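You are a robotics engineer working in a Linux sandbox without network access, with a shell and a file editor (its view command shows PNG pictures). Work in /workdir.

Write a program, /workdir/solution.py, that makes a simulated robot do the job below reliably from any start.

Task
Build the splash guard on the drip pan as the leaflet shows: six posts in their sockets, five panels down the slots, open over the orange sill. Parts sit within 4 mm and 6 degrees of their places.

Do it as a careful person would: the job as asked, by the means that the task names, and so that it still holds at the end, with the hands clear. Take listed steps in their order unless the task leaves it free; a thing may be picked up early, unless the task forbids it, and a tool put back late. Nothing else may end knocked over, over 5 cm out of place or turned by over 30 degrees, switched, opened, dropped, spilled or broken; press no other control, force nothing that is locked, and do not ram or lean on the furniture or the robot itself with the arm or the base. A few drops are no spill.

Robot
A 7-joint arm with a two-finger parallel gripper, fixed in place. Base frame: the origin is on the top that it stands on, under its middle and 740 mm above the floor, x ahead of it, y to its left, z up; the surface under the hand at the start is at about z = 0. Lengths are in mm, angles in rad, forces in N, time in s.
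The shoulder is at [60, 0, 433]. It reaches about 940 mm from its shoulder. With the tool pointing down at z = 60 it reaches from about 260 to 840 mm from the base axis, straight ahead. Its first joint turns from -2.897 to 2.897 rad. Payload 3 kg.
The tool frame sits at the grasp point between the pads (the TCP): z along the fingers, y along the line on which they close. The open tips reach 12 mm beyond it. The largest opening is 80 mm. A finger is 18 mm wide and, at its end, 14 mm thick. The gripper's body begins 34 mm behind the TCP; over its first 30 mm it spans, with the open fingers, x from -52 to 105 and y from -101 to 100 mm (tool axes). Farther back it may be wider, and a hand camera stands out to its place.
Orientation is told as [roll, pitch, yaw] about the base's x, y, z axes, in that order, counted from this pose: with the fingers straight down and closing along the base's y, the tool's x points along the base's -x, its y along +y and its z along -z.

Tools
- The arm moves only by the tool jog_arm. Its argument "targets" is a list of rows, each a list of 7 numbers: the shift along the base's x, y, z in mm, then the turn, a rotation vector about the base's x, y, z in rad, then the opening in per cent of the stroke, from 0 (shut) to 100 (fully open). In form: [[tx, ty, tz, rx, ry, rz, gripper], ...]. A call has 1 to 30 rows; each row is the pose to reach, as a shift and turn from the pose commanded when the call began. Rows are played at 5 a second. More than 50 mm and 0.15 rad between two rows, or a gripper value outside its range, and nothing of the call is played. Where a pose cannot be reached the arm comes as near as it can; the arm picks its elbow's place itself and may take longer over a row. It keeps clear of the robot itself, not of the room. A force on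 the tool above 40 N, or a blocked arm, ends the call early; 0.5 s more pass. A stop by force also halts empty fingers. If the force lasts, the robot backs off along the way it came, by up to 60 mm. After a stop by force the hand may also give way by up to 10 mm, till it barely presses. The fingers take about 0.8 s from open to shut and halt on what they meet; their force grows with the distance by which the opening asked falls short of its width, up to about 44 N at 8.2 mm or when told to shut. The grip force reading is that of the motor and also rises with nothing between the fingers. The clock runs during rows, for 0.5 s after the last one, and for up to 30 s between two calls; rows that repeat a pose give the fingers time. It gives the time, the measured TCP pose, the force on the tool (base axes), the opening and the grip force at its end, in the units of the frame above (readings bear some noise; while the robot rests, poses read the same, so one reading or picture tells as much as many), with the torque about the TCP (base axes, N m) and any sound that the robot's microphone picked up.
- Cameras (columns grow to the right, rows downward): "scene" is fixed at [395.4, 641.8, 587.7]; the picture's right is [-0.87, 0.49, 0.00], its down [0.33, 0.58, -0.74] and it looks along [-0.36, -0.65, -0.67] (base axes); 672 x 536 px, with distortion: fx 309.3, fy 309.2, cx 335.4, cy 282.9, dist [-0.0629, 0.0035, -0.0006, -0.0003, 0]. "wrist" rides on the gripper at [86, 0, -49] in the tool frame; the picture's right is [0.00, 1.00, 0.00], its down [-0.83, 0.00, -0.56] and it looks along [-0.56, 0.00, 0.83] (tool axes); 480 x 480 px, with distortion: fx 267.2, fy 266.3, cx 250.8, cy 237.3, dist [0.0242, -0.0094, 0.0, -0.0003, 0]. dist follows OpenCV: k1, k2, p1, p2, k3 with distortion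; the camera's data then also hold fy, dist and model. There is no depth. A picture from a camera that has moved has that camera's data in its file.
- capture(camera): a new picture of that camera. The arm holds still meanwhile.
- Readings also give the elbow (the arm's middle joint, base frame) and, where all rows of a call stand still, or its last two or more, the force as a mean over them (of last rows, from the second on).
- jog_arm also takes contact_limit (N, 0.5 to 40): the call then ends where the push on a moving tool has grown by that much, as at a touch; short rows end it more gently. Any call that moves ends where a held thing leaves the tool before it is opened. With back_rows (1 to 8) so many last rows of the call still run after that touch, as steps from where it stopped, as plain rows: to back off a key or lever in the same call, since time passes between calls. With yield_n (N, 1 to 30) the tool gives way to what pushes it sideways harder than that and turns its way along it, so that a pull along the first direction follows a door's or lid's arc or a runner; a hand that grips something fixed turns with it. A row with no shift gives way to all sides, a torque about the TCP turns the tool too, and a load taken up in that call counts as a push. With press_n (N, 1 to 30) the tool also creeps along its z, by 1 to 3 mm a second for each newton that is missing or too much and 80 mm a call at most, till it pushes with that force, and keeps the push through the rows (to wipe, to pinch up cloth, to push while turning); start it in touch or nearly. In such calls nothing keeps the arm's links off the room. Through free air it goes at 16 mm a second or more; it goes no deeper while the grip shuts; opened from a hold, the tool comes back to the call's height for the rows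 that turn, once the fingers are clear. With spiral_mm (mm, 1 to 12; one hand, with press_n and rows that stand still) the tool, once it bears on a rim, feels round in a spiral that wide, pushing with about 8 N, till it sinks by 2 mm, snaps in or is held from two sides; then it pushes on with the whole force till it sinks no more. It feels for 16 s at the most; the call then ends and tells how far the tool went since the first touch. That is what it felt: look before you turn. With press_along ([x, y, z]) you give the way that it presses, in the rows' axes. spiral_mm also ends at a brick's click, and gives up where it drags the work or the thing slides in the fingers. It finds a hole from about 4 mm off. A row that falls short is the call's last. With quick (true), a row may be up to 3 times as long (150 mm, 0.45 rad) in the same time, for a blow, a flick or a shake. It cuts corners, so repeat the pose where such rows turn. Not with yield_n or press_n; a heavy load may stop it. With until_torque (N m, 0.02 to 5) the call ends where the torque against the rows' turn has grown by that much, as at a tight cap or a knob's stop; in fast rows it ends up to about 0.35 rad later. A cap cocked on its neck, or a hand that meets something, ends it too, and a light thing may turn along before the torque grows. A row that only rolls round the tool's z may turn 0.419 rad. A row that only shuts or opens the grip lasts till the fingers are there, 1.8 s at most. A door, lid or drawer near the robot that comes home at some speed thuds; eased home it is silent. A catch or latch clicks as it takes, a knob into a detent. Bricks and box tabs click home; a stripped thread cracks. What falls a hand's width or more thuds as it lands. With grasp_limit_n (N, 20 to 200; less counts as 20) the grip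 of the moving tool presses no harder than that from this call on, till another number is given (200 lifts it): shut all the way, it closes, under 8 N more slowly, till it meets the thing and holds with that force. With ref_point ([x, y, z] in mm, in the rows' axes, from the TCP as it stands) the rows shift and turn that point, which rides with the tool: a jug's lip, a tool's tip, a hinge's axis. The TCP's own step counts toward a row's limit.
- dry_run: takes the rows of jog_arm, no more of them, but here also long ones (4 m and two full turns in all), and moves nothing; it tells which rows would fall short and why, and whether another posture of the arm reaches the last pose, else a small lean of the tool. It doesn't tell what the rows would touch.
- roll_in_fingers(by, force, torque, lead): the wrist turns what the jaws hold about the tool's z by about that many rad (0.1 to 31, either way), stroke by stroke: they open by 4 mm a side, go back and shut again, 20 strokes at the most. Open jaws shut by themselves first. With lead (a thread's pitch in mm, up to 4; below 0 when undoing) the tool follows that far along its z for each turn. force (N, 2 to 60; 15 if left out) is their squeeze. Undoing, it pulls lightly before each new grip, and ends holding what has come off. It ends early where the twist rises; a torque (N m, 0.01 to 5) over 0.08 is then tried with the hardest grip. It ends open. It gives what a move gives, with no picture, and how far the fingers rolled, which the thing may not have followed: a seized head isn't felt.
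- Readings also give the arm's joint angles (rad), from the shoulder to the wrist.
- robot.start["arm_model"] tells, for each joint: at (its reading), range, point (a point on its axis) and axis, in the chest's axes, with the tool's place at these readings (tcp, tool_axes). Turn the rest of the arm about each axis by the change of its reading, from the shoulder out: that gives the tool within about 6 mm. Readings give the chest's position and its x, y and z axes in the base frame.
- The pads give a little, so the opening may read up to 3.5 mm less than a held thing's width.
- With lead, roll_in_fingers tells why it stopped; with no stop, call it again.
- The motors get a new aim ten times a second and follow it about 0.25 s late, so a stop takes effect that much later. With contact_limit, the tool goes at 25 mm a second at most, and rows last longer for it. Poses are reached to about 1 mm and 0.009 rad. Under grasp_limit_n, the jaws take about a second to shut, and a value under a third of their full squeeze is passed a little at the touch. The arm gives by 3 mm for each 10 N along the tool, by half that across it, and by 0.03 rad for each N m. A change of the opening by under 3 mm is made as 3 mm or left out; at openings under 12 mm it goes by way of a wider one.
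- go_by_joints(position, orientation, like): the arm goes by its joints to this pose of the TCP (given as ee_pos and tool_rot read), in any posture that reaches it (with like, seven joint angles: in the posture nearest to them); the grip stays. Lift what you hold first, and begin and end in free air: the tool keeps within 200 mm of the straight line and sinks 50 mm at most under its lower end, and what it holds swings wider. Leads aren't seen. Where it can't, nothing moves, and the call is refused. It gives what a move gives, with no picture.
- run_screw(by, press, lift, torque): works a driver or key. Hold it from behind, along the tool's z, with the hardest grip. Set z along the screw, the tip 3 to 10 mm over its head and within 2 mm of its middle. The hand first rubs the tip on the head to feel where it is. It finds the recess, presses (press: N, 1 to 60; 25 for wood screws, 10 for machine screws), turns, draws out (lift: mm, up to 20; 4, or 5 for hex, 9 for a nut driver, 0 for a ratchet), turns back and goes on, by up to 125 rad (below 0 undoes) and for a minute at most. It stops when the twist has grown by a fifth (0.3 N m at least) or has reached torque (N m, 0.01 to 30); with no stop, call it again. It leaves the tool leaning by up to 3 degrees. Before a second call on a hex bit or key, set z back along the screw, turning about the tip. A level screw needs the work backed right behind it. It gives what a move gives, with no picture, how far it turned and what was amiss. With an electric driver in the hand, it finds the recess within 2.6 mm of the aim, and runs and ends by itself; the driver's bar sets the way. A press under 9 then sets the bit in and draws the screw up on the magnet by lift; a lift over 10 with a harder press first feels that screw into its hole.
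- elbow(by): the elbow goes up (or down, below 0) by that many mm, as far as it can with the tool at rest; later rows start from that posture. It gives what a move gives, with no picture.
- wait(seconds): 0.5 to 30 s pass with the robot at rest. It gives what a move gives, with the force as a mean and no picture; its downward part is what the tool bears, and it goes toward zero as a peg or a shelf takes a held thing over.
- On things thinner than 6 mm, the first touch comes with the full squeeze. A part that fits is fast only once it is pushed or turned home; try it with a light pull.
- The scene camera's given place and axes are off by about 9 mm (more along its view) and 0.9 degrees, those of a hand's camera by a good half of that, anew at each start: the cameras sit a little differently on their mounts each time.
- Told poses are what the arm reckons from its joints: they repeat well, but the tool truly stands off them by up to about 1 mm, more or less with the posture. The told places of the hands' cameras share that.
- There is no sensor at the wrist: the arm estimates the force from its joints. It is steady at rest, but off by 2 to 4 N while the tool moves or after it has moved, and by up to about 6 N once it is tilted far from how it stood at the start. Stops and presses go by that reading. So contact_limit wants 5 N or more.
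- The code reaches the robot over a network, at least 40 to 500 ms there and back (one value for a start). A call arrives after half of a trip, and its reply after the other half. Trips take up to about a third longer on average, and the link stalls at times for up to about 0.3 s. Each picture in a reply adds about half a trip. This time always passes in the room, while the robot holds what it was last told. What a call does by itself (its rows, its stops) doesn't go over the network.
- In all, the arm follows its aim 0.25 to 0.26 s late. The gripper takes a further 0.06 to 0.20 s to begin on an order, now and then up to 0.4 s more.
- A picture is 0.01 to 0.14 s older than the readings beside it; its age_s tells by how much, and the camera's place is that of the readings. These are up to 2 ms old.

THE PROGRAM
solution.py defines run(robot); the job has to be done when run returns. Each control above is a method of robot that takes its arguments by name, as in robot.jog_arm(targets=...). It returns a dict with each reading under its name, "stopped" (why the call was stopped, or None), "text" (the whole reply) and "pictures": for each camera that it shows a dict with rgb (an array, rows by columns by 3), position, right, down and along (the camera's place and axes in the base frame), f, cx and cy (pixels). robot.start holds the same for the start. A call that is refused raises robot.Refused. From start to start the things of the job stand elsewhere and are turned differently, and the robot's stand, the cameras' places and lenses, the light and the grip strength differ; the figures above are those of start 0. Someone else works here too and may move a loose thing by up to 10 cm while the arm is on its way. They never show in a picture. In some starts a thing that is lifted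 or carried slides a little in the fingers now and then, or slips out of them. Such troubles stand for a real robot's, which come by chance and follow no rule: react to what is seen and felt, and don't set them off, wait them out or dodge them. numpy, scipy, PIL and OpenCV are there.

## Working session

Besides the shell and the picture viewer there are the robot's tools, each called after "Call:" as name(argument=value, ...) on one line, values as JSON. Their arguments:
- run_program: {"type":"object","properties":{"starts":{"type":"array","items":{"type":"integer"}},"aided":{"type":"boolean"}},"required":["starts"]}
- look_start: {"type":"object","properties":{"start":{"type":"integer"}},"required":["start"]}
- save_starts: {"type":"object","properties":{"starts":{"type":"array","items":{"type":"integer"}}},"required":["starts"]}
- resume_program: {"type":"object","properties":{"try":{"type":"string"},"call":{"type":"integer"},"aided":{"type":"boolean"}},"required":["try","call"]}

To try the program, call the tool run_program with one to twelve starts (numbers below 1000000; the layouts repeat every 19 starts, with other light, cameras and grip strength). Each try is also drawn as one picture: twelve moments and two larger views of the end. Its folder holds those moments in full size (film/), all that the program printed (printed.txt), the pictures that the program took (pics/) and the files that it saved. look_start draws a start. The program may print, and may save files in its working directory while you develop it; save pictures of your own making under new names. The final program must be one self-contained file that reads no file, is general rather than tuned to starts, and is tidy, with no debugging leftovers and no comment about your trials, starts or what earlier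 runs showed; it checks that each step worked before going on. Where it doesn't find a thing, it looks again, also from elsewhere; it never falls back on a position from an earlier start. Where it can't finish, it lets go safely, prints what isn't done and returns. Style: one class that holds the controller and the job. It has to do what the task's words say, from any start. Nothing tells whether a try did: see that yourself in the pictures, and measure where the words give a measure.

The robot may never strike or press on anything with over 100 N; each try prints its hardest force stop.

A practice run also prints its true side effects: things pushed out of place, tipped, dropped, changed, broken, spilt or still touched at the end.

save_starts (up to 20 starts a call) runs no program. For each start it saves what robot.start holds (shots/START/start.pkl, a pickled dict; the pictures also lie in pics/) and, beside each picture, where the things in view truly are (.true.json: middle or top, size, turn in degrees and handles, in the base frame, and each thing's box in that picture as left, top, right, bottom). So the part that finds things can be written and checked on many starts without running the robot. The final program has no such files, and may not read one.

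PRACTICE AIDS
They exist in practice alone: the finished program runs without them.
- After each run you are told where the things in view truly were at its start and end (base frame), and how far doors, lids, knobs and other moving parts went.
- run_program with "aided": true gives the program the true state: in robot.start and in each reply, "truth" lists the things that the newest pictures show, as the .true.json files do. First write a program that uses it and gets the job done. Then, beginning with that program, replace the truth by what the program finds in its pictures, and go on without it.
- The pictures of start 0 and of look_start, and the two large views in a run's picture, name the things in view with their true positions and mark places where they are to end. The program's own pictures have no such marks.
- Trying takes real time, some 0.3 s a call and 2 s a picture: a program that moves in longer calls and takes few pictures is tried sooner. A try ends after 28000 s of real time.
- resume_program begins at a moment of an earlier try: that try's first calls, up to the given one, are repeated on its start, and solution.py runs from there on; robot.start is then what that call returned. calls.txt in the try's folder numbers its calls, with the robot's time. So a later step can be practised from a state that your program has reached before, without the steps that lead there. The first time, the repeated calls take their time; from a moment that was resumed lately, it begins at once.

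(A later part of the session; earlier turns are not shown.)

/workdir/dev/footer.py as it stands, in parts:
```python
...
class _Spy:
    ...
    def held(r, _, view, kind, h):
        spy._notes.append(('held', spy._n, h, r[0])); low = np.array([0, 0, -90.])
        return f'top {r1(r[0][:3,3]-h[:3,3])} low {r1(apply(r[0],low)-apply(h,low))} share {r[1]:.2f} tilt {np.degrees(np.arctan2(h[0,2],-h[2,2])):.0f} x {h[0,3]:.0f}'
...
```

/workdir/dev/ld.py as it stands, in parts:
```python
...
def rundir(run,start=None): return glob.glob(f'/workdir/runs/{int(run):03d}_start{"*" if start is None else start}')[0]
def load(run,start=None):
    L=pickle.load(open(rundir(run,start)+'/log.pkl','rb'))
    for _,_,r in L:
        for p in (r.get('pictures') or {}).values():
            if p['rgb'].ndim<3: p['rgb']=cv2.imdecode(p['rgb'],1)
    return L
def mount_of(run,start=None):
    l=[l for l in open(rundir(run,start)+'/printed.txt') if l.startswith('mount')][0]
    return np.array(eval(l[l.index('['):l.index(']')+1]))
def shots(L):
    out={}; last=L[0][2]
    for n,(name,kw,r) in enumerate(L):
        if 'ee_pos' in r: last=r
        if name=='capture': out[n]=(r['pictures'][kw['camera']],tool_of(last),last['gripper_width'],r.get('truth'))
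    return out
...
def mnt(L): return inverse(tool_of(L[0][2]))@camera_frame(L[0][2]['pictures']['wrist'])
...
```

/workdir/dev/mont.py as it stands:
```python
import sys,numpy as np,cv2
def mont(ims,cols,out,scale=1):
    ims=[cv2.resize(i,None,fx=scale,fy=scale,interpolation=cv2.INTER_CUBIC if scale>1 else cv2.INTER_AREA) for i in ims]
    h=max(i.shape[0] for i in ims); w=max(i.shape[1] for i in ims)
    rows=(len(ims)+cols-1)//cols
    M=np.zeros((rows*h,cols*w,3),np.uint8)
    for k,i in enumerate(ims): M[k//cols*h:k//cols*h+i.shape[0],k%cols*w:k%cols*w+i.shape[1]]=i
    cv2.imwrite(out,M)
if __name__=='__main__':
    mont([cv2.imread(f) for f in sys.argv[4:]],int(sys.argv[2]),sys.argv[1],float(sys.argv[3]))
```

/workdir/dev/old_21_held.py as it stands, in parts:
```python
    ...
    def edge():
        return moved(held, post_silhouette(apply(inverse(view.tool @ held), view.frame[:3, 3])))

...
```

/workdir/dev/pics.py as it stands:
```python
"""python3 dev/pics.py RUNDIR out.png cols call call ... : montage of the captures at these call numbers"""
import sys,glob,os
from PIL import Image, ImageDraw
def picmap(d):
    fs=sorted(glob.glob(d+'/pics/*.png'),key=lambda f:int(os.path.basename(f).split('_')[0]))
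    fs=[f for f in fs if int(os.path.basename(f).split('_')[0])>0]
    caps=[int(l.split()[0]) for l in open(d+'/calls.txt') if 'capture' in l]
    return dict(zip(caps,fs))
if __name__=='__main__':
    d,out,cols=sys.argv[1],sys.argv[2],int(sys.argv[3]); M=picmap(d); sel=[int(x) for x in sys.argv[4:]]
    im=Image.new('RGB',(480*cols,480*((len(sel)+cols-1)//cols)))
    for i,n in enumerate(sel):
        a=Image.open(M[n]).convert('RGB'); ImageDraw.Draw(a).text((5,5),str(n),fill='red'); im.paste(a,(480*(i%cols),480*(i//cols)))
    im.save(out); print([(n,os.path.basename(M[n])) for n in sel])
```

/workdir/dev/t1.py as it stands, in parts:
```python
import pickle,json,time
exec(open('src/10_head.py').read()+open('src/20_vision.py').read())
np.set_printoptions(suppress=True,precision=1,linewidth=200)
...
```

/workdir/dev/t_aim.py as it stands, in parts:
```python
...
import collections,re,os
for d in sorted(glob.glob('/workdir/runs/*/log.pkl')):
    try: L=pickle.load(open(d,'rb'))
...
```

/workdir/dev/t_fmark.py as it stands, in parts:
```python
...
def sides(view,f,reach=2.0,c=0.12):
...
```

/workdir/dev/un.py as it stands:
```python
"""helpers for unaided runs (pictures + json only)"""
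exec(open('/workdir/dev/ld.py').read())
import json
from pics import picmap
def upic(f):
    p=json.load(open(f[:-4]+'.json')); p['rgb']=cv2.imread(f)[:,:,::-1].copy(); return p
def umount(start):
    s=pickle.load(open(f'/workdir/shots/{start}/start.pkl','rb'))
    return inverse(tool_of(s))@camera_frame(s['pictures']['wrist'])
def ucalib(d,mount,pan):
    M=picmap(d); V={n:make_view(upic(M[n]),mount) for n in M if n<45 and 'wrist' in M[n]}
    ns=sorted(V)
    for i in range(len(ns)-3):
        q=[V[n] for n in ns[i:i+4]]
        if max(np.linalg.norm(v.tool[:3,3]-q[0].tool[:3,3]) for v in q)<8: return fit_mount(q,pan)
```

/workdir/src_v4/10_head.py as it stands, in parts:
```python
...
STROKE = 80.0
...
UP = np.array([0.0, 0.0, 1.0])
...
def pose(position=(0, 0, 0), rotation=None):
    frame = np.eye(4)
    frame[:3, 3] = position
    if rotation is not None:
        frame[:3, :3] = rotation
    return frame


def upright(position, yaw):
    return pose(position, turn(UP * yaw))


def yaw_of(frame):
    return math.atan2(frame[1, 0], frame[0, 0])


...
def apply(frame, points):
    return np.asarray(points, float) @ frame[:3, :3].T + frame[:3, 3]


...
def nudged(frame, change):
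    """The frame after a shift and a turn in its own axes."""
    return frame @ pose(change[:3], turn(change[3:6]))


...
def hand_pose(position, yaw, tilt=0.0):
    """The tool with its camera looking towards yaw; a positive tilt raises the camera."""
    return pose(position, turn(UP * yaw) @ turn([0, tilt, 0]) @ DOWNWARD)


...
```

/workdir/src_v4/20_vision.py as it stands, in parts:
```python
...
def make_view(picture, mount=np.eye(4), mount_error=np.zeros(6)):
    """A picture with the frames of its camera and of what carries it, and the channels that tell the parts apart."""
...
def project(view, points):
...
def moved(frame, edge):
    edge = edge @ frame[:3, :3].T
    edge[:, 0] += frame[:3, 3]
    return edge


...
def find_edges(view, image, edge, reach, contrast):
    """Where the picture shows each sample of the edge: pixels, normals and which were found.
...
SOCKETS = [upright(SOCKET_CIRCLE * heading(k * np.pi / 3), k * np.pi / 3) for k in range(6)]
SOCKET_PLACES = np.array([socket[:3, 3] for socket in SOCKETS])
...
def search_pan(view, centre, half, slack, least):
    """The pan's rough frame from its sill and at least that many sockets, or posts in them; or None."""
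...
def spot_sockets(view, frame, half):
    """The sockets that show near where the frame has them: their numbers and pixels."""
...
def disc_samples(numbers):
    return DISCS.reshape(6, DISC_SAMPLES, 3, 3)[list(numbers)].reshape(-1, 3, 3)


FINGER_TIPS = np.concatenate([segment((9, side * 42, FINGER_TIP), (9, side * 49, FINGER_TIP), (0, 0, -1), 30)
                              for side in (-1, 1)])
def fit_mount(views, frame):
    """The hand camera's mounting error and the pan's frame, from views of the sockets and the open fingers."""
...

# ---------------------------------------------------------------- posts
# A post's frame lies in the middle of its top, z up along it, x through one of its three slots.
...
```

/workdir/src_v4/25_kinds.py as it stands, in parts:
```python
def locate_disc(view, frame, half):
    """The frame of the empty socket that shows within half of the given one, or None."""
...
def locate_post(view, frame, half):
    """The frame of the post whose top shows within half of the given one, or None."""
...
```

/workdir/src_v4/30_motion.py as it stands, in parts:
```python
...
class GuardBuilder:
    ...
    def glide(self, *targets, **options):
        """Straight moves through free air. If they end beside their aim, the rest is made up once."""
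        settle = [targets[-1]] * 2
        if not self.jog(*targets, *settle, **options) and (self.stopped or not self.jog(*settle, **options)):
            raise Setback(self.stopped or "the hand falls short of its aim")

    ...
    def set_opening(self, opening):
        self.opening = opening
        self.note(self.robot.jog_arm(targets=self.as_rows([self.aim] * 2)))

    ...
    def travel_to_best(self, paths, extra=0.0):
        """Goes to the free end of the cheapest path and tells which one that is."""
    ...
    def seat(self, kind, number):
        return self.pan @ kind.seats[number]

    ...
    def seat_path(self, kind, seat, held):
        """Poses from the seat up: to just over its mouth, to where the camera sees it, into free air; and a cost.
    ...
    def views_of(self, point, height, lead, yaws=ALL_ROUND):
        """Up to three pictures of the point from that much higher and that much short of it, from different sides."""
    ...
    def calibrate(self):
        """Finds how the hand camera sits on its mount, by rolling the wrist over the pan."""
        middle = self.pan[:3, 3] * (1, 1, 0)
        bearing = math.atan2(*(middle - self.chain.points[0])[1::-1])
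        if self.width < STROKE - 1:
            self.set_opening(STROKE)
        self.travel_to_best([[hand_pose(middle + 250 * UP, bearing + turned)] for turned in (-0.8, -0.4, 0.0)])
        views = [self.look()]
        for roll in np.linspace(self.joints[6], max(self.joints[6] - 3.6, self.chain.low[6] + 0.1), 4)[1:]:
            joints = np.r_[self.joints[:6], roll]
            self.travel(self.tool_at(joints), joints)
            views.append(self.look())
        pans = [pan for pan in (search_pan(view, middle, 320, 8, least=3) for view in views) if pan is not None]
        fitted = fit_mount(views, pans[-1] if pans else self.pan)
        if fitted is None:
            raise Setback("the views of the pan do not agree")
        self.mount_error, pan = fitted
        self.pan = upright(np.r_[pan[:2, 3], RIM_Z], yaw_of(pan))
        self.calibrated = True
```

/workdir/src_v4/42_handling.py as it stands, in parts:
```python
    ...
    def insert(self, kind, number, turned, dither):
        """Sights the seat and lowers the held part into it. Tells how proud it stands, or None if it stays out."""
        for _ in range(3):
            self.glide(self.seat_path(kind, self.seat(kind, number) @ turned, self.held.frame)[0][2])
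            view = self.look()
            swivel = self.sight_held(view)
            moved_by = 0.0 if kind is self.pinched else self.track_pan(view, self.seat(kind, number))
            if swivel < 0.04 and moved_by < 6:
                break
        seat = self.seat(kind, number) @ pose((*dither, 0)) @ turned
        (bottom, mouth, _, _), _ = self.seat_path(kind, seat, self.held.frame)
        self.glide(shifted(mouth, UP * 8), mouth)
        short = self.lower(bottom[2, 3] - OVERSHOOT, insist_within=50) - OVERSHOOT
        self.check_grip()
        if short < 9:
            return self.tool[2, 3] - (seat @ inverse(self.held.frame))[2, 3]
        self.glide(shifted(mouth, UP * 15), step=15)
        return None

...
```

View /tmp/a.png

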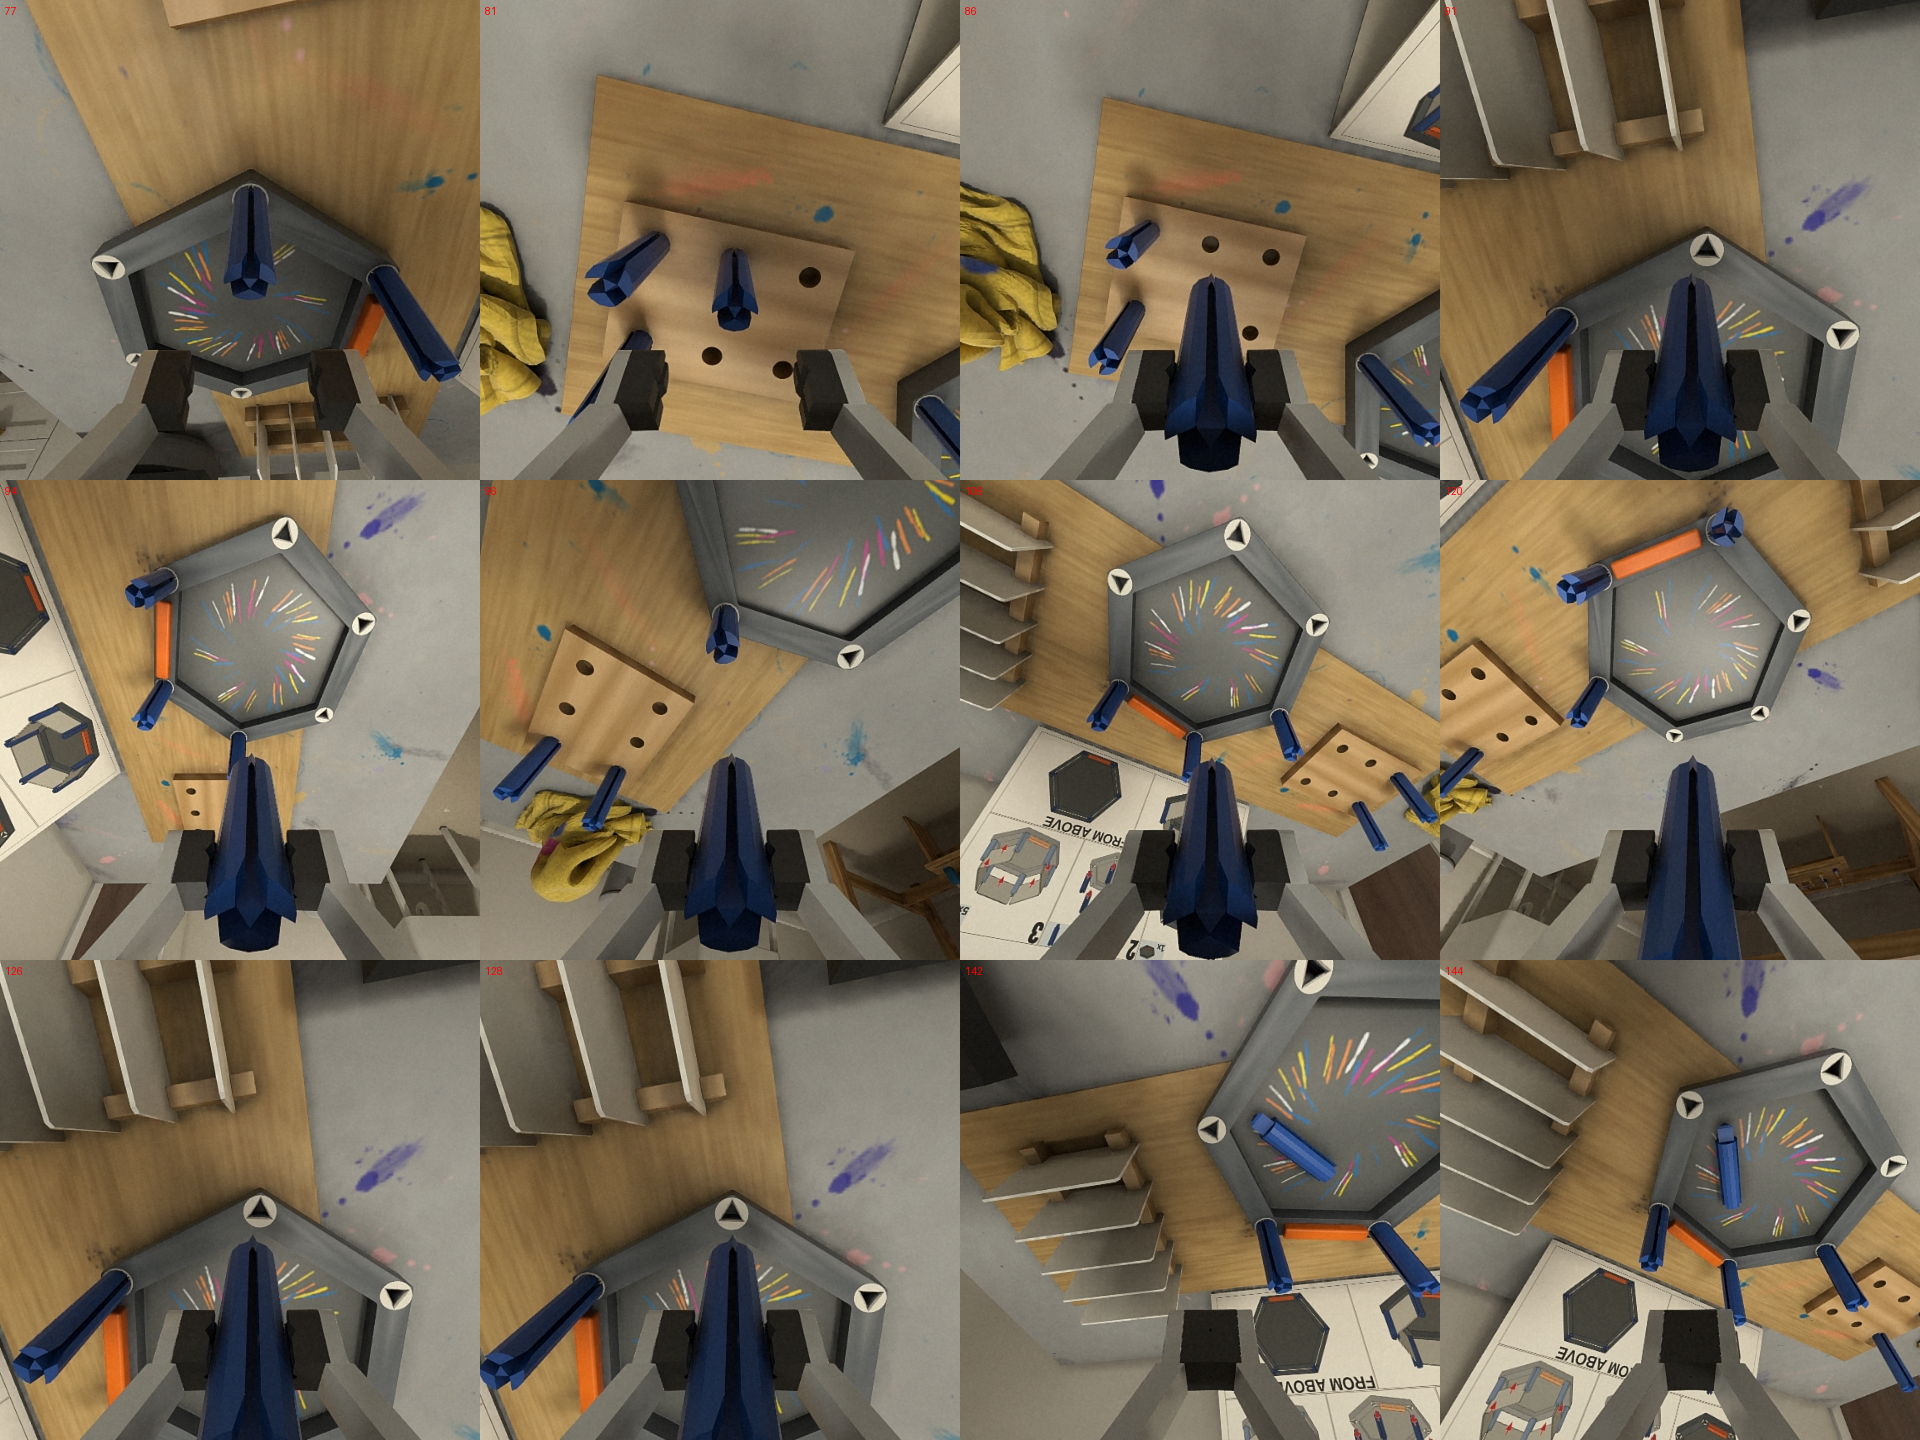

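Call:
save_starts(starts=[1045,1043])

```text
shots/1045: start.pkl, pics/000_scene.true.json, pics/000_wrist.true.json
shots/1043: start.pkl, pics/000_scene.true.json, pics/000_wrist.true.json
```

```bash
cd /workdir && cat shots/1045/pics/000_scene.true.json | python3 -c "
import json,sys
d=json.load(sys.stdin)
for t in (d if isinstance(d,list) else d.get('things',d)): print(t)
" | cut -c1-200 | head -20
cat > dev/t_1045.py <<'EOF'
exec(open('/workdir/dev/un.py').read())
d='/workdir/runs/082_start1045'; mount=umount(1045); M=picmap(d)
V={n:make_view(upic(M[n]),mount) for n in M if n<20 and 'wrist' in M[n]}
for n,v in V.items():
    p=search_pan(v,np.array([406,-233,32.]),300,6,least=4)
    print(n,v.tool[:3,3],None if p is None else (p[:3,3],np.degrees(yaw_of(p))))
EOF
python3 dev/t_1045.py
```

```text
{'name': 'hexagonal drip pan', 'centre': [407.0, -234.0, 27.0], 'size': [302.0, 264.0, 38.0], 'yaw': -12.0, 'tilt': 0, 'foot_top_z': [8.0, 46.0], 'box': [292, 338, 401, 408]}
{'name': 'slotted corner post', 'centre': [803.0, -265.0, 60.0], 'size': [24.0, 24.0, 102.0], 'yaw': 180.0, 'tilt': 0, 'foot_top_z': [9.0, 111.0], 'box': [196, 332, 209, 363]}
{'name': 'slotted corner post', 'centre': [738.0, -265.0, 60.0], 'size': [24.0, 24.0, 102.0], 'yaw': -155.0, 'tilt': 0, 'foot_top_z': [9.0, 111.0], 'box': [219, 332, 232, 363]}
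{'name': 'slotted corner post', 'centre': [673.0, -265.0, 60.0], 'size': [24.0, 24.0, 102.0], 'yaw': -130.0, 'tilt': 0, 'foot_top_z': [9.0, 111.0], 'box': [243, 332, 254, 363]}
{'name': 'slotted corner post', 'centre': [803.0, -355.0, 60.0], 'size': [24.0, 24.0, 102.0], 'yaw': -105.0, 'tilt': 0, 'foot_top_z': [9.0, 111.0], 'box': [207, 318, 219, 347]}
{'name': 'slotted corner post', 'centre': [738.0, -355.0, 60.0], 'size': [24.0, 24.0, 102.0], 'yaw': -80.0, 'tilt': 0, 'foot_top_z': [9.0, 111.0], 'box': [229, 318, 240, 347]}
{'name': 'slotted corner post', 'centre': [673.0, -355.0, 60.0], 'size': [24.0, 24.0, 102.0], 'yaw': -55.0, 'tilt': 0, 'foot_top_z': [9.0, 111.0], 'box': [251, 318, 261, 348]}
{'name': 'guard panel', 'centre': [133.0, -215.0, 48.0], 'size': [125.0, 3.0, 80.0], 'yaw': 180.0, 'tilt': 0, 'foot_top_z': [8.0, 88.0], 'box': [425, 352, 475, 380]}
{'name': 'guard panel', 'centre': [133.0, -263.0, 48.0], 'size': [125.0, 3.0, 80.0], 'yaw': 180.0, 'tilt': 0, 'foot_top_z': [8.0, 88.0], 'box': [421, 343, 470, 369]}
{'name': 'guard panel', 'centre': [133.0, -311.0, 48.0], 'size': [125.0, 3.0, 80.0], 'yaw': 180.0, 'tilt': 0, 'foot_top_z': [8.0, 88.0], 'box': [419, 334, 464, 360]}
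{'name': 'guard panel', 'centre': [133.0, -359.0, 48.0], 'size': [125.0, 3.0, 80.0], 'yaw': 180.0, 'tilt': 0, 'foot_top_z': [8.0, 88.0], 'box': [416, 327, 460, 351]}
{'name': 'guard panel', 'centre': [133.0, -407.0, 48.0], 'size': [125.0, 3.0, 80.0], 'yaw': 180.0, 'tilt': 0, 'foot_top_z': [8.0, 88.0], 'box': [413, 320, 455, 344]}
{'name': 'splash guard kit board', 'centre': [433.0, -315.0, 14.0], 'size': [880.0, 320.0, 28.0], 'yaw': 180.0, 'tilt': 0, 'foot_top_z': [0.0, 28.0], 'box': [165, 331, 490, 394]}
1 [ 461.22 -118.29  293.74] (array([ 410.17, -235.87,   32.  ]), np.float64(-71.16682936089963))
4 [ 718.71 -297.57  281.8 ] None
6 [ 399.18 -225.54  322.56] (array([ 410.33, -234.  ,   32.  ]), np.float64(-71.50526309051554))
8 [ 410.2  -234.91  249.76] (array([ 410.75, -235.19,   32.  ]), np.float64(-71.54792026261038))
10 [ 410.23 -233.93  249.67] (array([ 409.73, -230.44,   32.  ]), np.float64(-71.43678635892282))
12 [ 410.6  -234.12  249.89] (array([ 405.74, -230.21,   32.  ]), np.float64(-71.565051177078))
14 [ 410.7  -234.21  249.92] (array([ 403.25, -234.81,   32.  ]), np.float64(-71.54792026261038))
17 [ 745.39 -314.09  281.56] (array([ 392.87, -232.39,   32.  ]), np.float64(-71.61574840188842))
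```

```bash
cd /workdir && cat > dev/t_1045.py <<'EOF'
exec(open('/workdir/dev/un.py').read())
d='/workdir/runs/082_start1045'; mount=umount(1045); M=picmap(d)
err,pan=ucalib(d,mount,upright((403.25,-234.8,32),np.radians(-71.5)))
print(err*[1,1,1,57,57,57],pan[:3,3],np.degrees(yaw_of(pan)))
pan=upright(np.r_[pan[:2,3],32],yaw_of(pan))
for n in [n for n in M if 20<n<215 and 'wrist' in M[n]]:
    v=make_view(upic(M[n]),mount,err)
    if np.linalg.norm(v.tool[:2,3]-pan[:2,3])>250: continue
    s=f'{n} {v.tool[:3,3]} '
    for k,so in enumerate(SOCKETS):
        a=locate_disc(v,pan@so,8); b=locate_post(v,pan@so@pose(UP*85),8)
        if a is not None: s+=f' d{k}{np.round((a-pan@so)[:2,3],1)}'
        if b is not None: s+=f' P{k}{np.round((b-pan@so)[:2,3],1)}'
    p=search_pan(v,pan[:3,3],300,6,least=4) if v.tool[2,3]>280 else None
    print(s,'' if p is None else (np.round((p-pan)[:2,3],1),round(np.degrees(yaw_of(p)-yaw_of(pan)),1)))
EOF
python3 dev/t_1045.py
```

```text
[-3.6  -4.35  6.72  0.13  1.1  -1.84] [ 406.91 -234.21   32.  ] -69.25136739623443
30 [ 454.41 -360.12  166.4 ]  d0[-5.6 -2.2] d1[-5.3 -1.9] d2[-5.5 -1.6] d4[-6.4 -1.5] d5[-6.  -2.1] 
32 [ 448.29 -362.61  166.9 ]  d0[-5.7 -2.1] d1[-5.6 -1.9] d2[-5.7 -1.8] d4[-6.2 -1.7] d5[-6.1 -2.1] 
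37 [ 447.91 -361.5   166.3 ]  P0[-5.7 -1.7] d1[-5.5 -1.9] d3[-5.7 -1.3] d5[-6.1 -1.8] 
50 [ 315.82 -340.7   166.41]  P0[-4.9  4.1] d1[-4.5  4. ] d3[-4.9  4.6] d4[-5.1  4.3] d5[-5.1  4. ] 
52 [ 316.64 -334.61  166.02]  P0[-4.6  3.9] d1[-4.2  3.8] d3[-4.2  4.3] d4[-4.6  4.1] d5[-4.7  3.8] 
57 [ 316.36 -334.45  166.22]  P0[-4.9  4. ] d2[-4.4  4.4] d4[-5.   4.1] P5[-4.9  3.8] 
70 [ 534.89 -252.29  166.  ]  P0[-0.7 -5.7] d1[-0.5 -5.7] d2[-0.5 -5.5] d3[-0.6 -5.3] 
72 [ 538.7  -261.9   165.78]  P0[-1.6 -5.9] d1[-1.2 -5.8] d2[-1.1 -5.6] d3[-1.3 -5.5] 
77 [ 537.54 -261.72  165.95]  P0[-1.6 -5.8] P1[-1.1 -5.7] d2[-1.1 -5.6] d4[-1.9 -5.2] 
91 [ 283.79 -219.21  166.21]  d3[2.8 8.8] d4[0.7 7.7] P5[-1.3  7.6] 
94 [ 361.36 -240.24  323.29]  P0[-0.4  2. ] d2[-0.1  2. ] d3[-0.2  2.2] d4[-0.3  2.2] P5[-0.3  2.1] (array([-0.3,  2.7]), np.float64(0.1))
96 [ 553.13 -243.95  257.74]  P1[-0.7 -6.5] d2[-0.7 -6.5] 
98 [ 549.59 -265.79  257.47]  P0[-1.5 -6. ] P1[-1.4 -6. ] 
100 [ 527.52 -262.18  257.78]  P0[-1.1 -5. ] P1[-1.2 -5.2] d2[-1.2 -5.4] d3[-1.2 -5.3] d4[-1.4 -5. ] 
106 [ 385.03 -192.97  323.31]  P0[0.7 2.1] P1[1.6 1.2] d2[1.6 0.8] d3[1.7 1. ] d4[1.6 1. ] P5[1.5 1.2] (array([1.4, 2.2]), np.float64(0.2))
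108 [ 550.92 -266.96  257.62]  P0[-1.7 -5.7] P1[-1.7 -5.9] 
110 [ 554.55 -245.12  257.54]  P1[-0.5 -6.7] d2[-0.4 -6.8] 
112 [ 531.71 -240.79  257.83]  P0[ 0.  -5.7] P1[-0.1 -5.6] d2[-0.4 -5.7] d3[-0.5 -5.8] d4[-0.5 -6. ] 
120 [ 385.86 -270.43  322.91]  P0[-2.   0.9] P1[-1.8  0.4] d2[-1.5  0.4] d3[-1.4  0.8] d4[-1.7  0.9] P5[-1.7  0.8] (array([-1.4,  1. ]), np.float64(0.1))
122 [ 541.43 -239.89  258.22]  P1[-0.2 -6.2] d2[-0.3 -5.9] d3[-0.5 -5.8] 
126 [ 283.53 -213.45  167.39]  d3[3.  8.5] d4[0.9 7.6] P5[-1.2  7.6] 
128 [ 284.23 -206.57  165.55]  d3[3.2 8.6] d4[1.1 7.8] P5[-1.1  8.2] 
142 [ 275.15 -203.85  237.31]  P0[1.5 5.4] d4[1. 6.] P5[1.2 5.6] 
144 [ 283.8  -217.42  257.8 ]  P1[1.5 5.1] d2[1.2 5.4] d3[0.8 5.6] d4[0.4 5.5] P5[0.5 5.2] 
146 [ 287.42 -195.3   257.95]  P1[1.7 4.6] d2[1.9 4.7] d3[1.7 5. ] d4[1.3 5.1] P5[1.3 5. ] 
148 [ 262.21 -213.48  257.94]  d4[0.7 6.4] P5[0.9 6.2] 
151 [ 429.72 -189.78  323.03]  P0[ 1.7 -0.9] P1[ 2.  -1.2] d2[ 1.9 -1.3] d3[ 1.9 -1.1] d4[ 1.7 -0.9] P5[ 1.6 -0.9] (array([ 2.5, -0.7]), np.float64(0.3))
153 [ 285.38 -225.93  258.48]  P1[1.3 5.1] d2[0.9 5.4] d3[0.6 5.5] d4[0.3 5.5] P5[0.3 5.2] 
155 [ 289.09 -204.07  257.74]  P1[1.4 4.8] d2[1.5 4.7] d3[1.5 5. ] d4[1.2 5.1] P5[1.2 5. ] 
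157 [ 262.96 -223.    257.94]  d4[0.4 6.3] P5[0.5 6. ] 
178 [ 287.68 -214.87  166.97]  d3[2.9 8.4] d4[0.8 7.5] P5[-1.2  7.5] 
180 [ 286.68 -205.9   165.87]  d3[3.2 8.4] d4[1.1 7.6] P5[-1.   7.9] 
185 [ 286.65 -206.09  165.79]  d3[3.5 9. ] P4[1.  7.3] P5[-1.5  8.7] 
199 [ 501.56 -115.51  165.89]  d2[ 3.9 -2.8] d3[ 3.  -1.2] 
201 [ 503.45 -123.31  165.68]  d2[ 3.4 -2.8] d3[ 2.5 -1.1] 
206 [ 502.85 -123.43  165.94]  P2[ 4.2 -3.1] d3[ 2.3 -0.9] 
```

```bash
cd /workdir && cat > dev/t_tips.py <<'EOF'
exec(open('/workdir/dev/un.py').read())
d='/workdir/runs/082_start1045'; mount=umount(1045); M=picmap(d)
V=[make_view(upic(M[n]),mount) for n in (8,10,12,14)]
err,pan=fit_mount(V,upright((403.25,-234.8,32),np.radians(-71.5)))
f=np.mean([v.rgb for v in V],0); im=cv2.resize(np.clip(f[:,:,::-1]*1.4,0,255).astype(np.uint8),None,fx=3,fy=3,interpolation=cv2.INTER_CUBIC)
e=moved(V[0].tool,FINGER_TIPS); px,nn,fo=find_edges(V[0],f.mean(2),e,15,3)
for p in px[fo]: cv2.circle(im,tuple((p*3+1).astype(int)),1,(0,0,255),-1)
for p in project(V[0],e[:,0])[::5]: cv2.circle(im,tuple((p*3+1).astype(int)),1,(0,255,0),-1)
ims=[im[900:1300]]+[cv2.resize(v.rgb[:,:,::-1].astype(np.uint8),None,fx=3,fy=3)[980:1180] for v in V]
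cv2.imwrite('/tmp/a.png',np.vstack(ims))
EOF
python3 dev/t_tips.py; ls runs/*/log.pkl | wc -l; nproc; df -h /workdir | tail -1
```

```text
102
2
/dev/vda        252G  7.6G   74G  10% /
```

View /tmp/a.png

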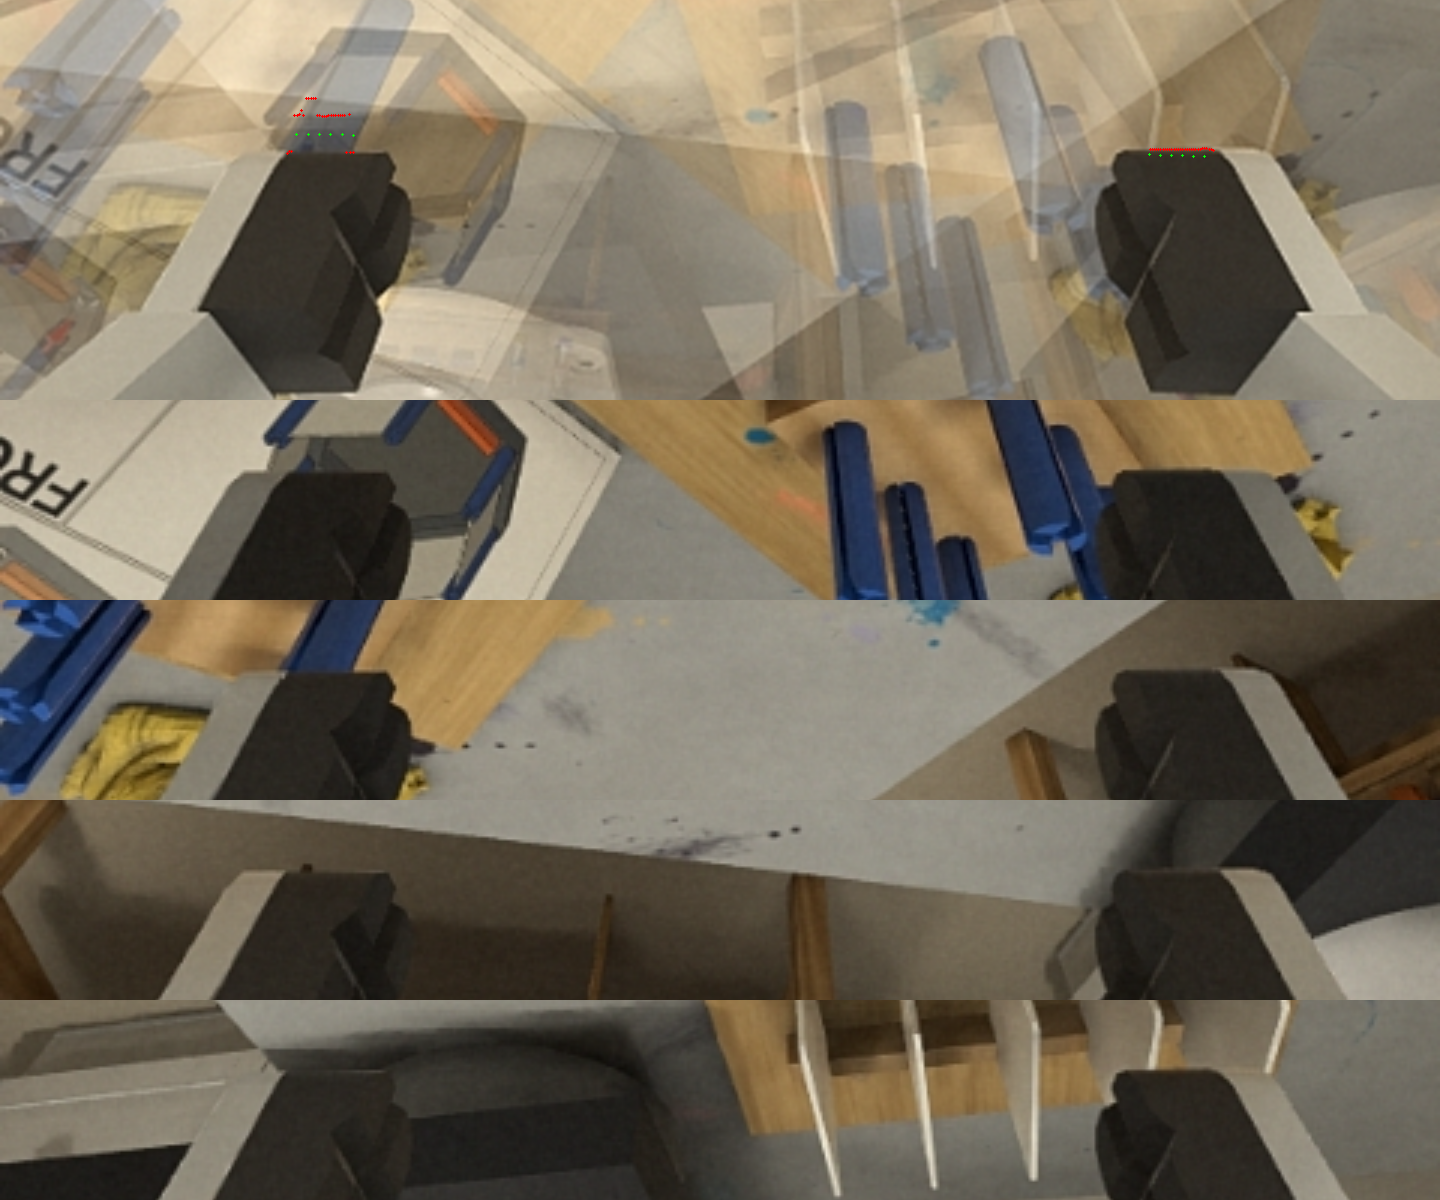

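```bash
cd /workdir && cat > dev/t_base.py <<'EOF'
exec(open('/workdir/dev/ld.py').read())
import os
def fit2(views, frame):
    spread = np.array([6, 6, 10, 0.012, 0.012, 0.012, 50, 50, 0.05, 0.004, 0.004, 0.3, 0.3])
    spotted = [spot_sockets(view, frame, 26) for view in views]
    sights = [(view, numbers, pixels) for view, (numbers, pixels) in zip(views, spotted) if len(numbers) >= 2]
    def place(trial):
        for view in views: view.frame = nudged(view.told, trial[:6] * spread[:6])
        return nudged(frame, trial[6:12] * spread[6:12])
    def centre_misses(trial):
        pan = place(trial)
        return np.concatenate([(project(view, apply(pan, SOCKET_PLACES[numbers])) - pixels).ravel() for view, numbers, pixels in sights] + [0.5 * trial])
    def edges(trial):
        pan=place(trial)
        return [(view, moved(pan, disc_samples(numbers))) for view, numbers, _ in sights]
    def edge_misses(trial):
        misses = [((project(view, edge[:, 0]) - pixels) * normals).sum(1)[found] + trial[12]*spread[12] for (view, edge), (pixels, normals, found) in zip(edges(trial), seen)]
        return np.concatenate(misses + [0.3 * trial])
    change = least_squares(centre_misses, np.zeros(len(spread)), loss="soft_l1").x
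    for loss in ("soft_l1","cauchy"):
        seen = [find_edges(view, view.gray, edge, 2.5, 3.0) for view, edge in edges(change)]
        result = least_squares(edge_misses, change, loss=loss, f_scale=0.4); change = result.x
    return change[:6] * spread[:6], place(change), np.percentile(np.abs(result.fun), 75)
done=set(); rows=[]
fs=sorted(glob.glob('/workdir/runs/*/log.pkl'))[::-1]
for f in fs:
    b=os.path.basename(os.path.dirname(f)); run,start=int(b[:3]),b.split('start')[1]
    if start in done or not start.isdigit() or int(start)%2!=int(sys.argv[1]): continue
    try:
        L=load(run,start); S=shots(L); l=[l for l in open(rundir(run,start)+'/printed.txt') if l.startswith('mount')][0]
        w=l[l.index(']')+1:].replace('[','').replace(']','').split(); pan=upright([float(x) for x in w[:3]],np.radians(float(w[3])))
        n0=[n for n in S if n+6 in S and n+2 in S and n+4 in S and all(np.linalg.norm((S[n][1]-S[n+k][1])[:3,3])<5 for k in (2,4,6))][0]
    except Exception as e: continue
    done.add(start)
    mk=lambda ns:[make_view(S[n][0],mnt(L)) for n in ns]
    c=list(range(n0,n0+7,2))
    hov=[n for n in S if n>n0+6 and n<n0+150 and np.linalg.norm(S[n][1][:2,3]-pan[:2,3])<170 and 20<S[n][2]<26]
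    if len(hov)<4: continue
    a=fit_mount(mk(c),pan); bb=fit2(mk(c+hov[:1]),pan); cc=fit2(mk(c+hov[:6]),pan)
    if a is None: print(b,'none'); continue
    D=lambda p,q:np.degrees(yaw_of(p[1])-yaw_of(q[1]))
    print(b,f'tips-all {D(a,cc):6.2f}  one-all {D(bb,cc):6.2f}  res {bb[2]:.2f} {cc[2]:.2f}',(a[0]-cc[0])[:3],(bb[0]-cc[0])[:3],flush=True)
EOF
(OMP_NUM_THREADS=1 timeout 500 python3 dev/t_base.py 0 > /tmp/b0.txt &  OMP_NUM_THREADS=1 timeout 500 python3 dev/t_base.py 1 > /tmp/b1.txt; wait); cat /tmp/b0.txt /tmp/b1.txt
```

```text
081_start140 tips-all  -0.17  one-all  -0.01  res 0.19 0.21 [ 0.51 -0.31 -0.1 ] [ 0.03  0.02 -0.03]
078_start20 tips-all  -0.07  one-all   0.08  res 0.18 0.21 [-0.2  -0.09 -0.12] [-0.44 -0.09 -0.12]
067_start1024 tips-all  -0.03  one-all  -0.00  res 0.20 0.20 [ 0.02 -0.34 -0.14] [0.02 0.12 0.02]
056_start138 tips-all  -0.06  one-all  -0.04  res 0.16 0.22 [-0.04  0.08 -1.1 ] [ 0.01  0.34 -1.01]
056_start134 tips-all   0.07  one-all   0.17  res 0.21 0.28 [ 0.08 -0.52 -0.15] [-0.31 -0.22 -0.11]
056_start132 tips-all  -0.24  one-all  -0.06  res 0.29 0.28 [ 0.52 -0.74 -0.09] [ 0.19 -0.44 -0.1 ]
056_start130 tips-all   0.01  one-all  -0.11  res 0.21 0.25 [ 0.47 -1.71  1.94] [ 0.59 -1.12  2.21]
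056_start128 tips-all  -0.06  one-all   0.13  res 0.15 0.29 [ 0.75  0.33 -1.38] [ 0.19  0.5  -1.34]
056_start126 tips-all  -0.14  one-all  -0.06  res 0.20 0.33 [ 0.13 -0.4  -0.13] [0.05 0.09 0.03]
055_start124 tips-all  -0.01  one-all  -0.09  res 0.25 0.36 [ 0.39 -0.27  0.16] [ 0.65 -0.07  0.44]
055_start122 tips-all   0.17  one-all   0.13  res 0.26 0.41 [-0.4  -0.16 -0.27] [-0.09 -0.28 -0.2 ]
055_start120 tips-all   0.06  one-all  -0.06  res 0.18 0.21 [-0.29  0.05 -0.13] [-0.19  0.38  0.04]
055_start118 tips-all  -0.13  one-all  -0.05  res 0.21 0.24 [-0.12  0.12 -0.71] [-0.11  0.08 -0.65]
053_start106 tips-all  -0.31  one-all  -0.07  res 0.22 0.22 [ 0.39  0.19 -0.05] [-0.13  0.11 -0.04]
052_start102 tips-all  -0.20  one-all   0.16  res 0.27 0.24 [ 0.34 -0.4  -0.32] [-0.94 -0.54 -0.09]
051_start116 tips-all  -0.25  one-all   0.05  res 0.19 0.24 [-0.41  0.23 -0.11] [-0.2   0.37  0.06]
051_start100 tips-all  -0.02  one-all   0.28  res 0.22 0.28 [-0.22  0.21 -0.71] [-0.59  0.16 -0.57]
027_start90 tips-all   0.06  one-all   0.06  res 0.18 0.21 [-0.01  0.07 -0.43] [-0.14  0.23 -0.38]
027_start50 tips-all  -0.12  one-all   0.03  res 0.17 0.20 [ 0.55 -0.19 -0.21] [ 0.15  0.12 -0.1 ]
027_start48 tips-all   0.09  one-all   0.00  res 0.19 0.23 [-0.13  0.43 -0.78] [-0.06  0.81 -0.61]
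027_start46 tips-all   0.00  one-all   0.01  res 0.17 0.19 [-0.05 -0.11  0.  ] [-0.3   0.04  0.  ]
020_start40 tips-all   0.28  one-all   0.03  res 0.22 0.27 [ 0.27 -0.53  0.52] [-0.07 -0.22  0.63]
020_start28 tips-all  -0.13  one-all  -0.05  res 0.17 0.24 [ 0.17 -0.2  -0.04] [ 0.07 -0.12  0.02]
019_start26 tips-all  -0.02  one-all  -0.10  res 0.19 0.22 [ 0.19 -0.48 -0.07] [ 0.22 -0.29 -0.03]
019_start24 tips-all   0.18  one-all   0.07  res 0.18 0.24 [ 0.09 -0.55 -0.08] [ 0.16 -0.39  0.1 ]
019_start22 tips-all   0.21  one-all   0.03  res 0.27 0.30 [-0.23 -0.94 -0.37] [-0.1   0.05  0.11]
012_start6 tips-all   0.07  one-all  -0.04  res 0.21 0.22 [ 0.35  1.26 -2.72] [ 0.27  1.71 -2.54]
012_start2 tips-all  -0.05  one-all  -0.27  res 0.27 0.32 [ 1.54 -1.48 -0.32] [ 0.51 -0.49 -0.1 ]
012_start14 tips-all  -0.05  one-all   0.25  res 0.18 0.26 [-0.6  -0.69 -0.2 ] [-1.09 -0.39 -0.07]
081_start35 tips-all  -0.10  one-all   0.07  res 0.26 0.31 [ 0.19 -2.77  3.16] [-0.46 -2.54  3.39]
081_start147 tips-all   0.06  one-all  -0.09  res 0.21 0.24 [ 0.07  0.2  -0.85] [ 0.3   0.52 -0.71]
081_start141 tips-all   0.24  one-all  -0.00  res 0.16 0.20 [-0.72  1.21 -2.63] [-0.57  1.49 -2.46]
081_start139 tips-all   0.04  one-all   0.21  res 0.17 0.24 [-0.13 -0.46 -0.24] [-0.42 -0.3  -0.11]
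078_start1035 tips-all   0.11  one-all  -0.16  res 0.20 0.24 [-0.43 -0.68 -0.21] [ 0.05 -0.35 -0.16]
065_start1019 tips-all   0.09  one-all   0.01  res 0.20 0.26 [-0.38 -0.31 -0.18] [-0.36 -0.03 -0.03]
056_start135 tips-all   0.04  one-all  -0.20  res 0.18 0.23 [ 0.33  0.01 -0.19] [ 0.97 -0.11 -0.12]
056_start133 tips-all  -0.07  one-all   0.04  res 0.23 0.32 [-0.31 -0.25 -0.38] [-0.67  0.3  -0.1 ]
056_start131 tips-all  -0.00  one-all   0.05  res 0.21 0.22 [ 0.37 -0.25 -0.16] [ 0.08 -0.11  0.01]
056_start129 tips-all   0.15  one-all   0.03  res 0.20 0.22 [-0.24 -0.46 -0.09] [-0.16 -0.05 -0.02]
056_start127 tips-all  -0.06  one-all   0.09  res 0.32 0.35 [ 0.05 -0.44 -0.39] [-0.29 -0.09 -0.09]
056_start125 tips-all   0.07  one-all   0.01  res 0.18 0.27 [-0.14  0.03 -0.15] [-0.11  0.45  0.02]
055_start123 tips-all  -0.27  one-all  -0.02  res 0.17 0.19 [ 0.6  -0.37 -0.16] [ 0.18 -0.12 -0.01]
055_start121 tips-all  -0.05  one-all   0.00  res 0.21 0.21 [-0.45  0.81 -1.24] [-0.1   0.74 -1.22]
055_start119 tips-all   0.17  one-all  -0.07  res 0.20 0.23 [-0.73  0.11  0.5 ] [ 0.02 -0.01  0.48]
055_start117 tips-all  -0.10  one-all  -0.03  res 0.20 0.23 [ 0.58 -0.6  -0.08] [ 0.53 -0.07  0.05]
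053_start111 tips-all  -0.21  one-all   0.16  res 0.18 0.23 [ 0.74 -0.55 -0.14] [ 0.72 -0.1   0.01]
051_start115 tips-all  -0.03  one-all   0.16  res 0.21 0.26 [ 0.14 -0.42 -0.27] [-0.37 -0.21 -0.07]
051_start109 tips-all   0.10  one-all   0.07  res 0.18 0.22 [-0.09 -0.04 -0.65] [-0.01  0.14 -0.58]
051_start105 tips-all   0.06  one-all  -0.06  res 0.20 0.22 [-0.09  0.11 -0.19] [-0.05  0.4   0.05]
051_start103 tips-all  -0.27  one-all   0.22  res 0.20 0.30 [ 0.43 -0.39 -0.26] [-0.46  0.05 -0.04]
051_start101 tips-all   0.02  one-all   0.05  res 0.21 0.22 [-0.2   0.3  -1.25] [-0.33  0.62 -0.99]
035_start59 tips-all  -0.02  one-all  -0.00  res 0.20 0.25 [ 0.16  0.52 -0.51] [ 0.26  0.63 -0.46]
035_start43 tips-all  -0.04  one-all  -0.10  res 0.22 0.26 [-0.17  0.04 -0.33] [-0.06  0.42 -0.17]
035_start33 tips-all   0.10  one-all  -0.00  res 0.19 0.28 [-0.14  0.9  -1.41] [ 0.47  1.08 -1.27]
027_start37 tips-all  -0.01  one-all  -0.04  res 0.19 0.21 [ 0.12 -0.3  -0.19] [0.13 0.13 0.03]
020_start31 tips-all   0.00  one-all  -0.05  res 0.17 0.19 [-0.16  0.29 -0.79] [-0.17  0.51 -0.73]
019_start27 tips-all   0.01  one-all  -0.14  res 0.16 0.24 [ 0.07  0.07 -0.08] [0.33 0.33 0.05]
019_start25 tips-all  -0.38  one-all   0.42  res 0.20 0.30 [ 0.96  0.09 -0.06] [-0.13  0.05  0.04]
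013_start19 tips-all   0.10  one-all   0.03  res 0.19 0.22 [ 0.15 -0.33 -0.14] [0.05 0.12 0.02]
007_start11 tips-all   2.23  one-all   0.00  res 0.20 0.20 [-2.73  0.19  0.09] [0. 0. 0.]
```

```bash
cd /workdir && cat dev/ed.py && python3 - <<'EOF'
import re
p='src/20_vision.py'; s=open(p).read()
a=s.index('FINGER_TIPS = '); b=s.index('# ---------------------------------------------------------------- posts')
s=s[:a]+'''def fit_mount(views, frame, least):
    """The hand camera's mounting error and the pan's frame, if at least that many views of its sockets agree."""
    spread = np.array([6, 6, 10, 0.012, 0.012, 0.012, 50, 50, 0, 0.004, 0.004, 0.3, 0.3])   # mount, pan, bloom
    spotted = [spot_sockets(view, frame, 26) for view in views]
    sights = [(view, numbers, pixels) for view, (numbers, pixels) in zip(views, spotted) if len(numbers) >= 2]

    def place(trial):
        for view in views:
            view.frame = nudged(view.told, trial[:6] * spread[:6])
        return nudged(frame, trial[6:12] * spread[6:12])

    def centre_misses(trial):
        pan = place(trial)
        return [(project(view, apply(pan, SOCKET_PLACES[numbers])) - pixels).ravel()
                for view, numbers, pixels in sights]

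    def edges(trial):
        pan = place(trial)
        return [(view, moved(pan, disc_samples(numbers))) for view, numbers, _ in sights]

    def edge_misses(trial):
        return [((project(view, edge[:, 0]) - pixels) * normals).sum(1)[found] + trial[12] * spread[12]
                for (view, edge), (pixels, normals, found) in zip(edges(trial), seen)]

    change = least_squares(lambda trial: np.concatenate(centre_misses(trial) + [0.5 * trial]), np.zeros(len(spread)),
                           loss="soft_l1").x
    for loss in ("soft_l1", "cauchy"):
        seen = [find_edges(view, view.gray, edge, 2.5, 3.0) for view, edge in edges(change)]
        change = least_squares(lambda trial: np.concatenate(edge_misses(trial) + [0.3 * trial]), change,
                               loss=loss, f_scale=0.4).x
    if sum(np.median(np.hypot(miss[::2], miss[1::2])) < 2 for miss in centre_misses(change)) < least:
        return None
    return change[:6] * spread[:6], place(change)


'''+s[b:]
open(p,'w').write(s)
p='src/30_motion.py'; s=open(p).read()
s=s.replace('''        """Finds how the hand camera sits on its mount, by rolling the wrist over the pan."""
''','''        """Finds how the hand camera sits on its mount, by rolling the wrist over the pan and by views from its sides.

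        Only the latter tell a turn of the camera round the tool's axis from a turn of the pan.
        """
''')
s=s.replace('''        if self.width < STROKE - 1:
            self.set_opening(STROKE)
        self.travel_to_best([[hand_pose(middle''','''        self.travel_to_best([[hand_pose(middle''')
s=s.replace('''        fitted = fit_mount(views, pans[-1] if pans else self.pan)
''','''        views += islice(self.views_of(self.pan[:3, 3], 220, 230), 2)
        fitted = fit_mount(views, pans[-1] if pans else self.pan, least=5)
''')
open(p,'w').write(s)
p='src/42_handling.py'; s=open(p).read()
s=s.replace('''            self.glide(self.seat_path(kind, self.seat(kind, number) @ turned, self.held.frame)[0][2])
''','''            (_, _, hover, _), _ = self.seat_path(kind, self.seat(kind, number) @ turned, self.held.frame)
            self.glide(hover, step=10, contact_limit=15)
''')
open(p,'w').write(s)
EOF
grep -n "FINGER_TIP" src/*.py; cat dev/mk.py | head -80
```

```text
def edit(p,*pairs):
    s=open(p).read()
    for a,b in pairs:
        if isinstance(a,tuple):
            i=s.index(a[0]); j=s.index(a[1],i) if a[1] else len(s); s=s[:i]+b+s[j:]
        else:
            assert a in s,(p,a); s=s.replace(a,b)
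    open(p,'w').write(s)
src/10_head.py:53:FINGER_TIP = 10.3
src/42_handling.py:174:            tools = [seat @ hand_pose((offset, 0, FINGER_TIP + 9 * tilt), quarter * np.pi / 2, tilt)
src/44_recovery.py:243:        kind, held = self.pinched, inverse(PANEL_LYING @ hand_pose((0, 0, FINGER_TIP), 0.0))
"""python3 dev/mk.py [RUN START CALL] [drops=[('panel',n_placed,height,dx,dy),..]] [stop=N installs] [extra=file] -> dev solution.py"""
import sys,re
exec(open('/workdir/dev/ld.py').read())
a=[x for x in sys.argv[1:] if '=' not in x]; o=dict(x.split('=',1) for x in sys.argv[1:] if '=' in x)
src=''.join(open(f).read() for f in sorted(glob.glob('/workdir/src/*.py')))
t=f"\n\nDROPS={o.get('drops','[]')}\nSTOP={o.get('stop',99)}\n"
if a:
    run,st,call=map(int,a); L=load(run,st); T={}
    for _,_,r in L[:call+1]:
        for x in r.get('truth') or []: T[x['name']]=x
    B,P=T['splash guard kit board'],T['hexagonal drip pan']; pl={'post':[],'panel':[]}
    for l in open(rundir(run,st)+'/printed.txt'):
        m=re.match(r'install@(\d+) == (\w+) (\d)',l)
        if m and int(m[1])<=call: pl[m[2]].append(int(m[3]))
    t+=f"RESUME=({(*B['centre'][:2],B['yaw'])},{(*P['centre'][:2],P['yaw'])},{mount_of(run,st).tolist()},{pl['post']},{pl['panel']})\n"
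else: t+=f"RESUME={o.get('resume')}\n"
print(t.strip())
open('/workdir/solution.py','w').write(src+t+open('/workdir/dev/xbase.py').read()+open('/workdir/dev/inject.py').read()+(open(o['extra']).read() if 'extra' in o else '')+open('/workdir/dev/footer.py').read())
import ast; ast.parse(open('/workdir/solution.py').read())
```

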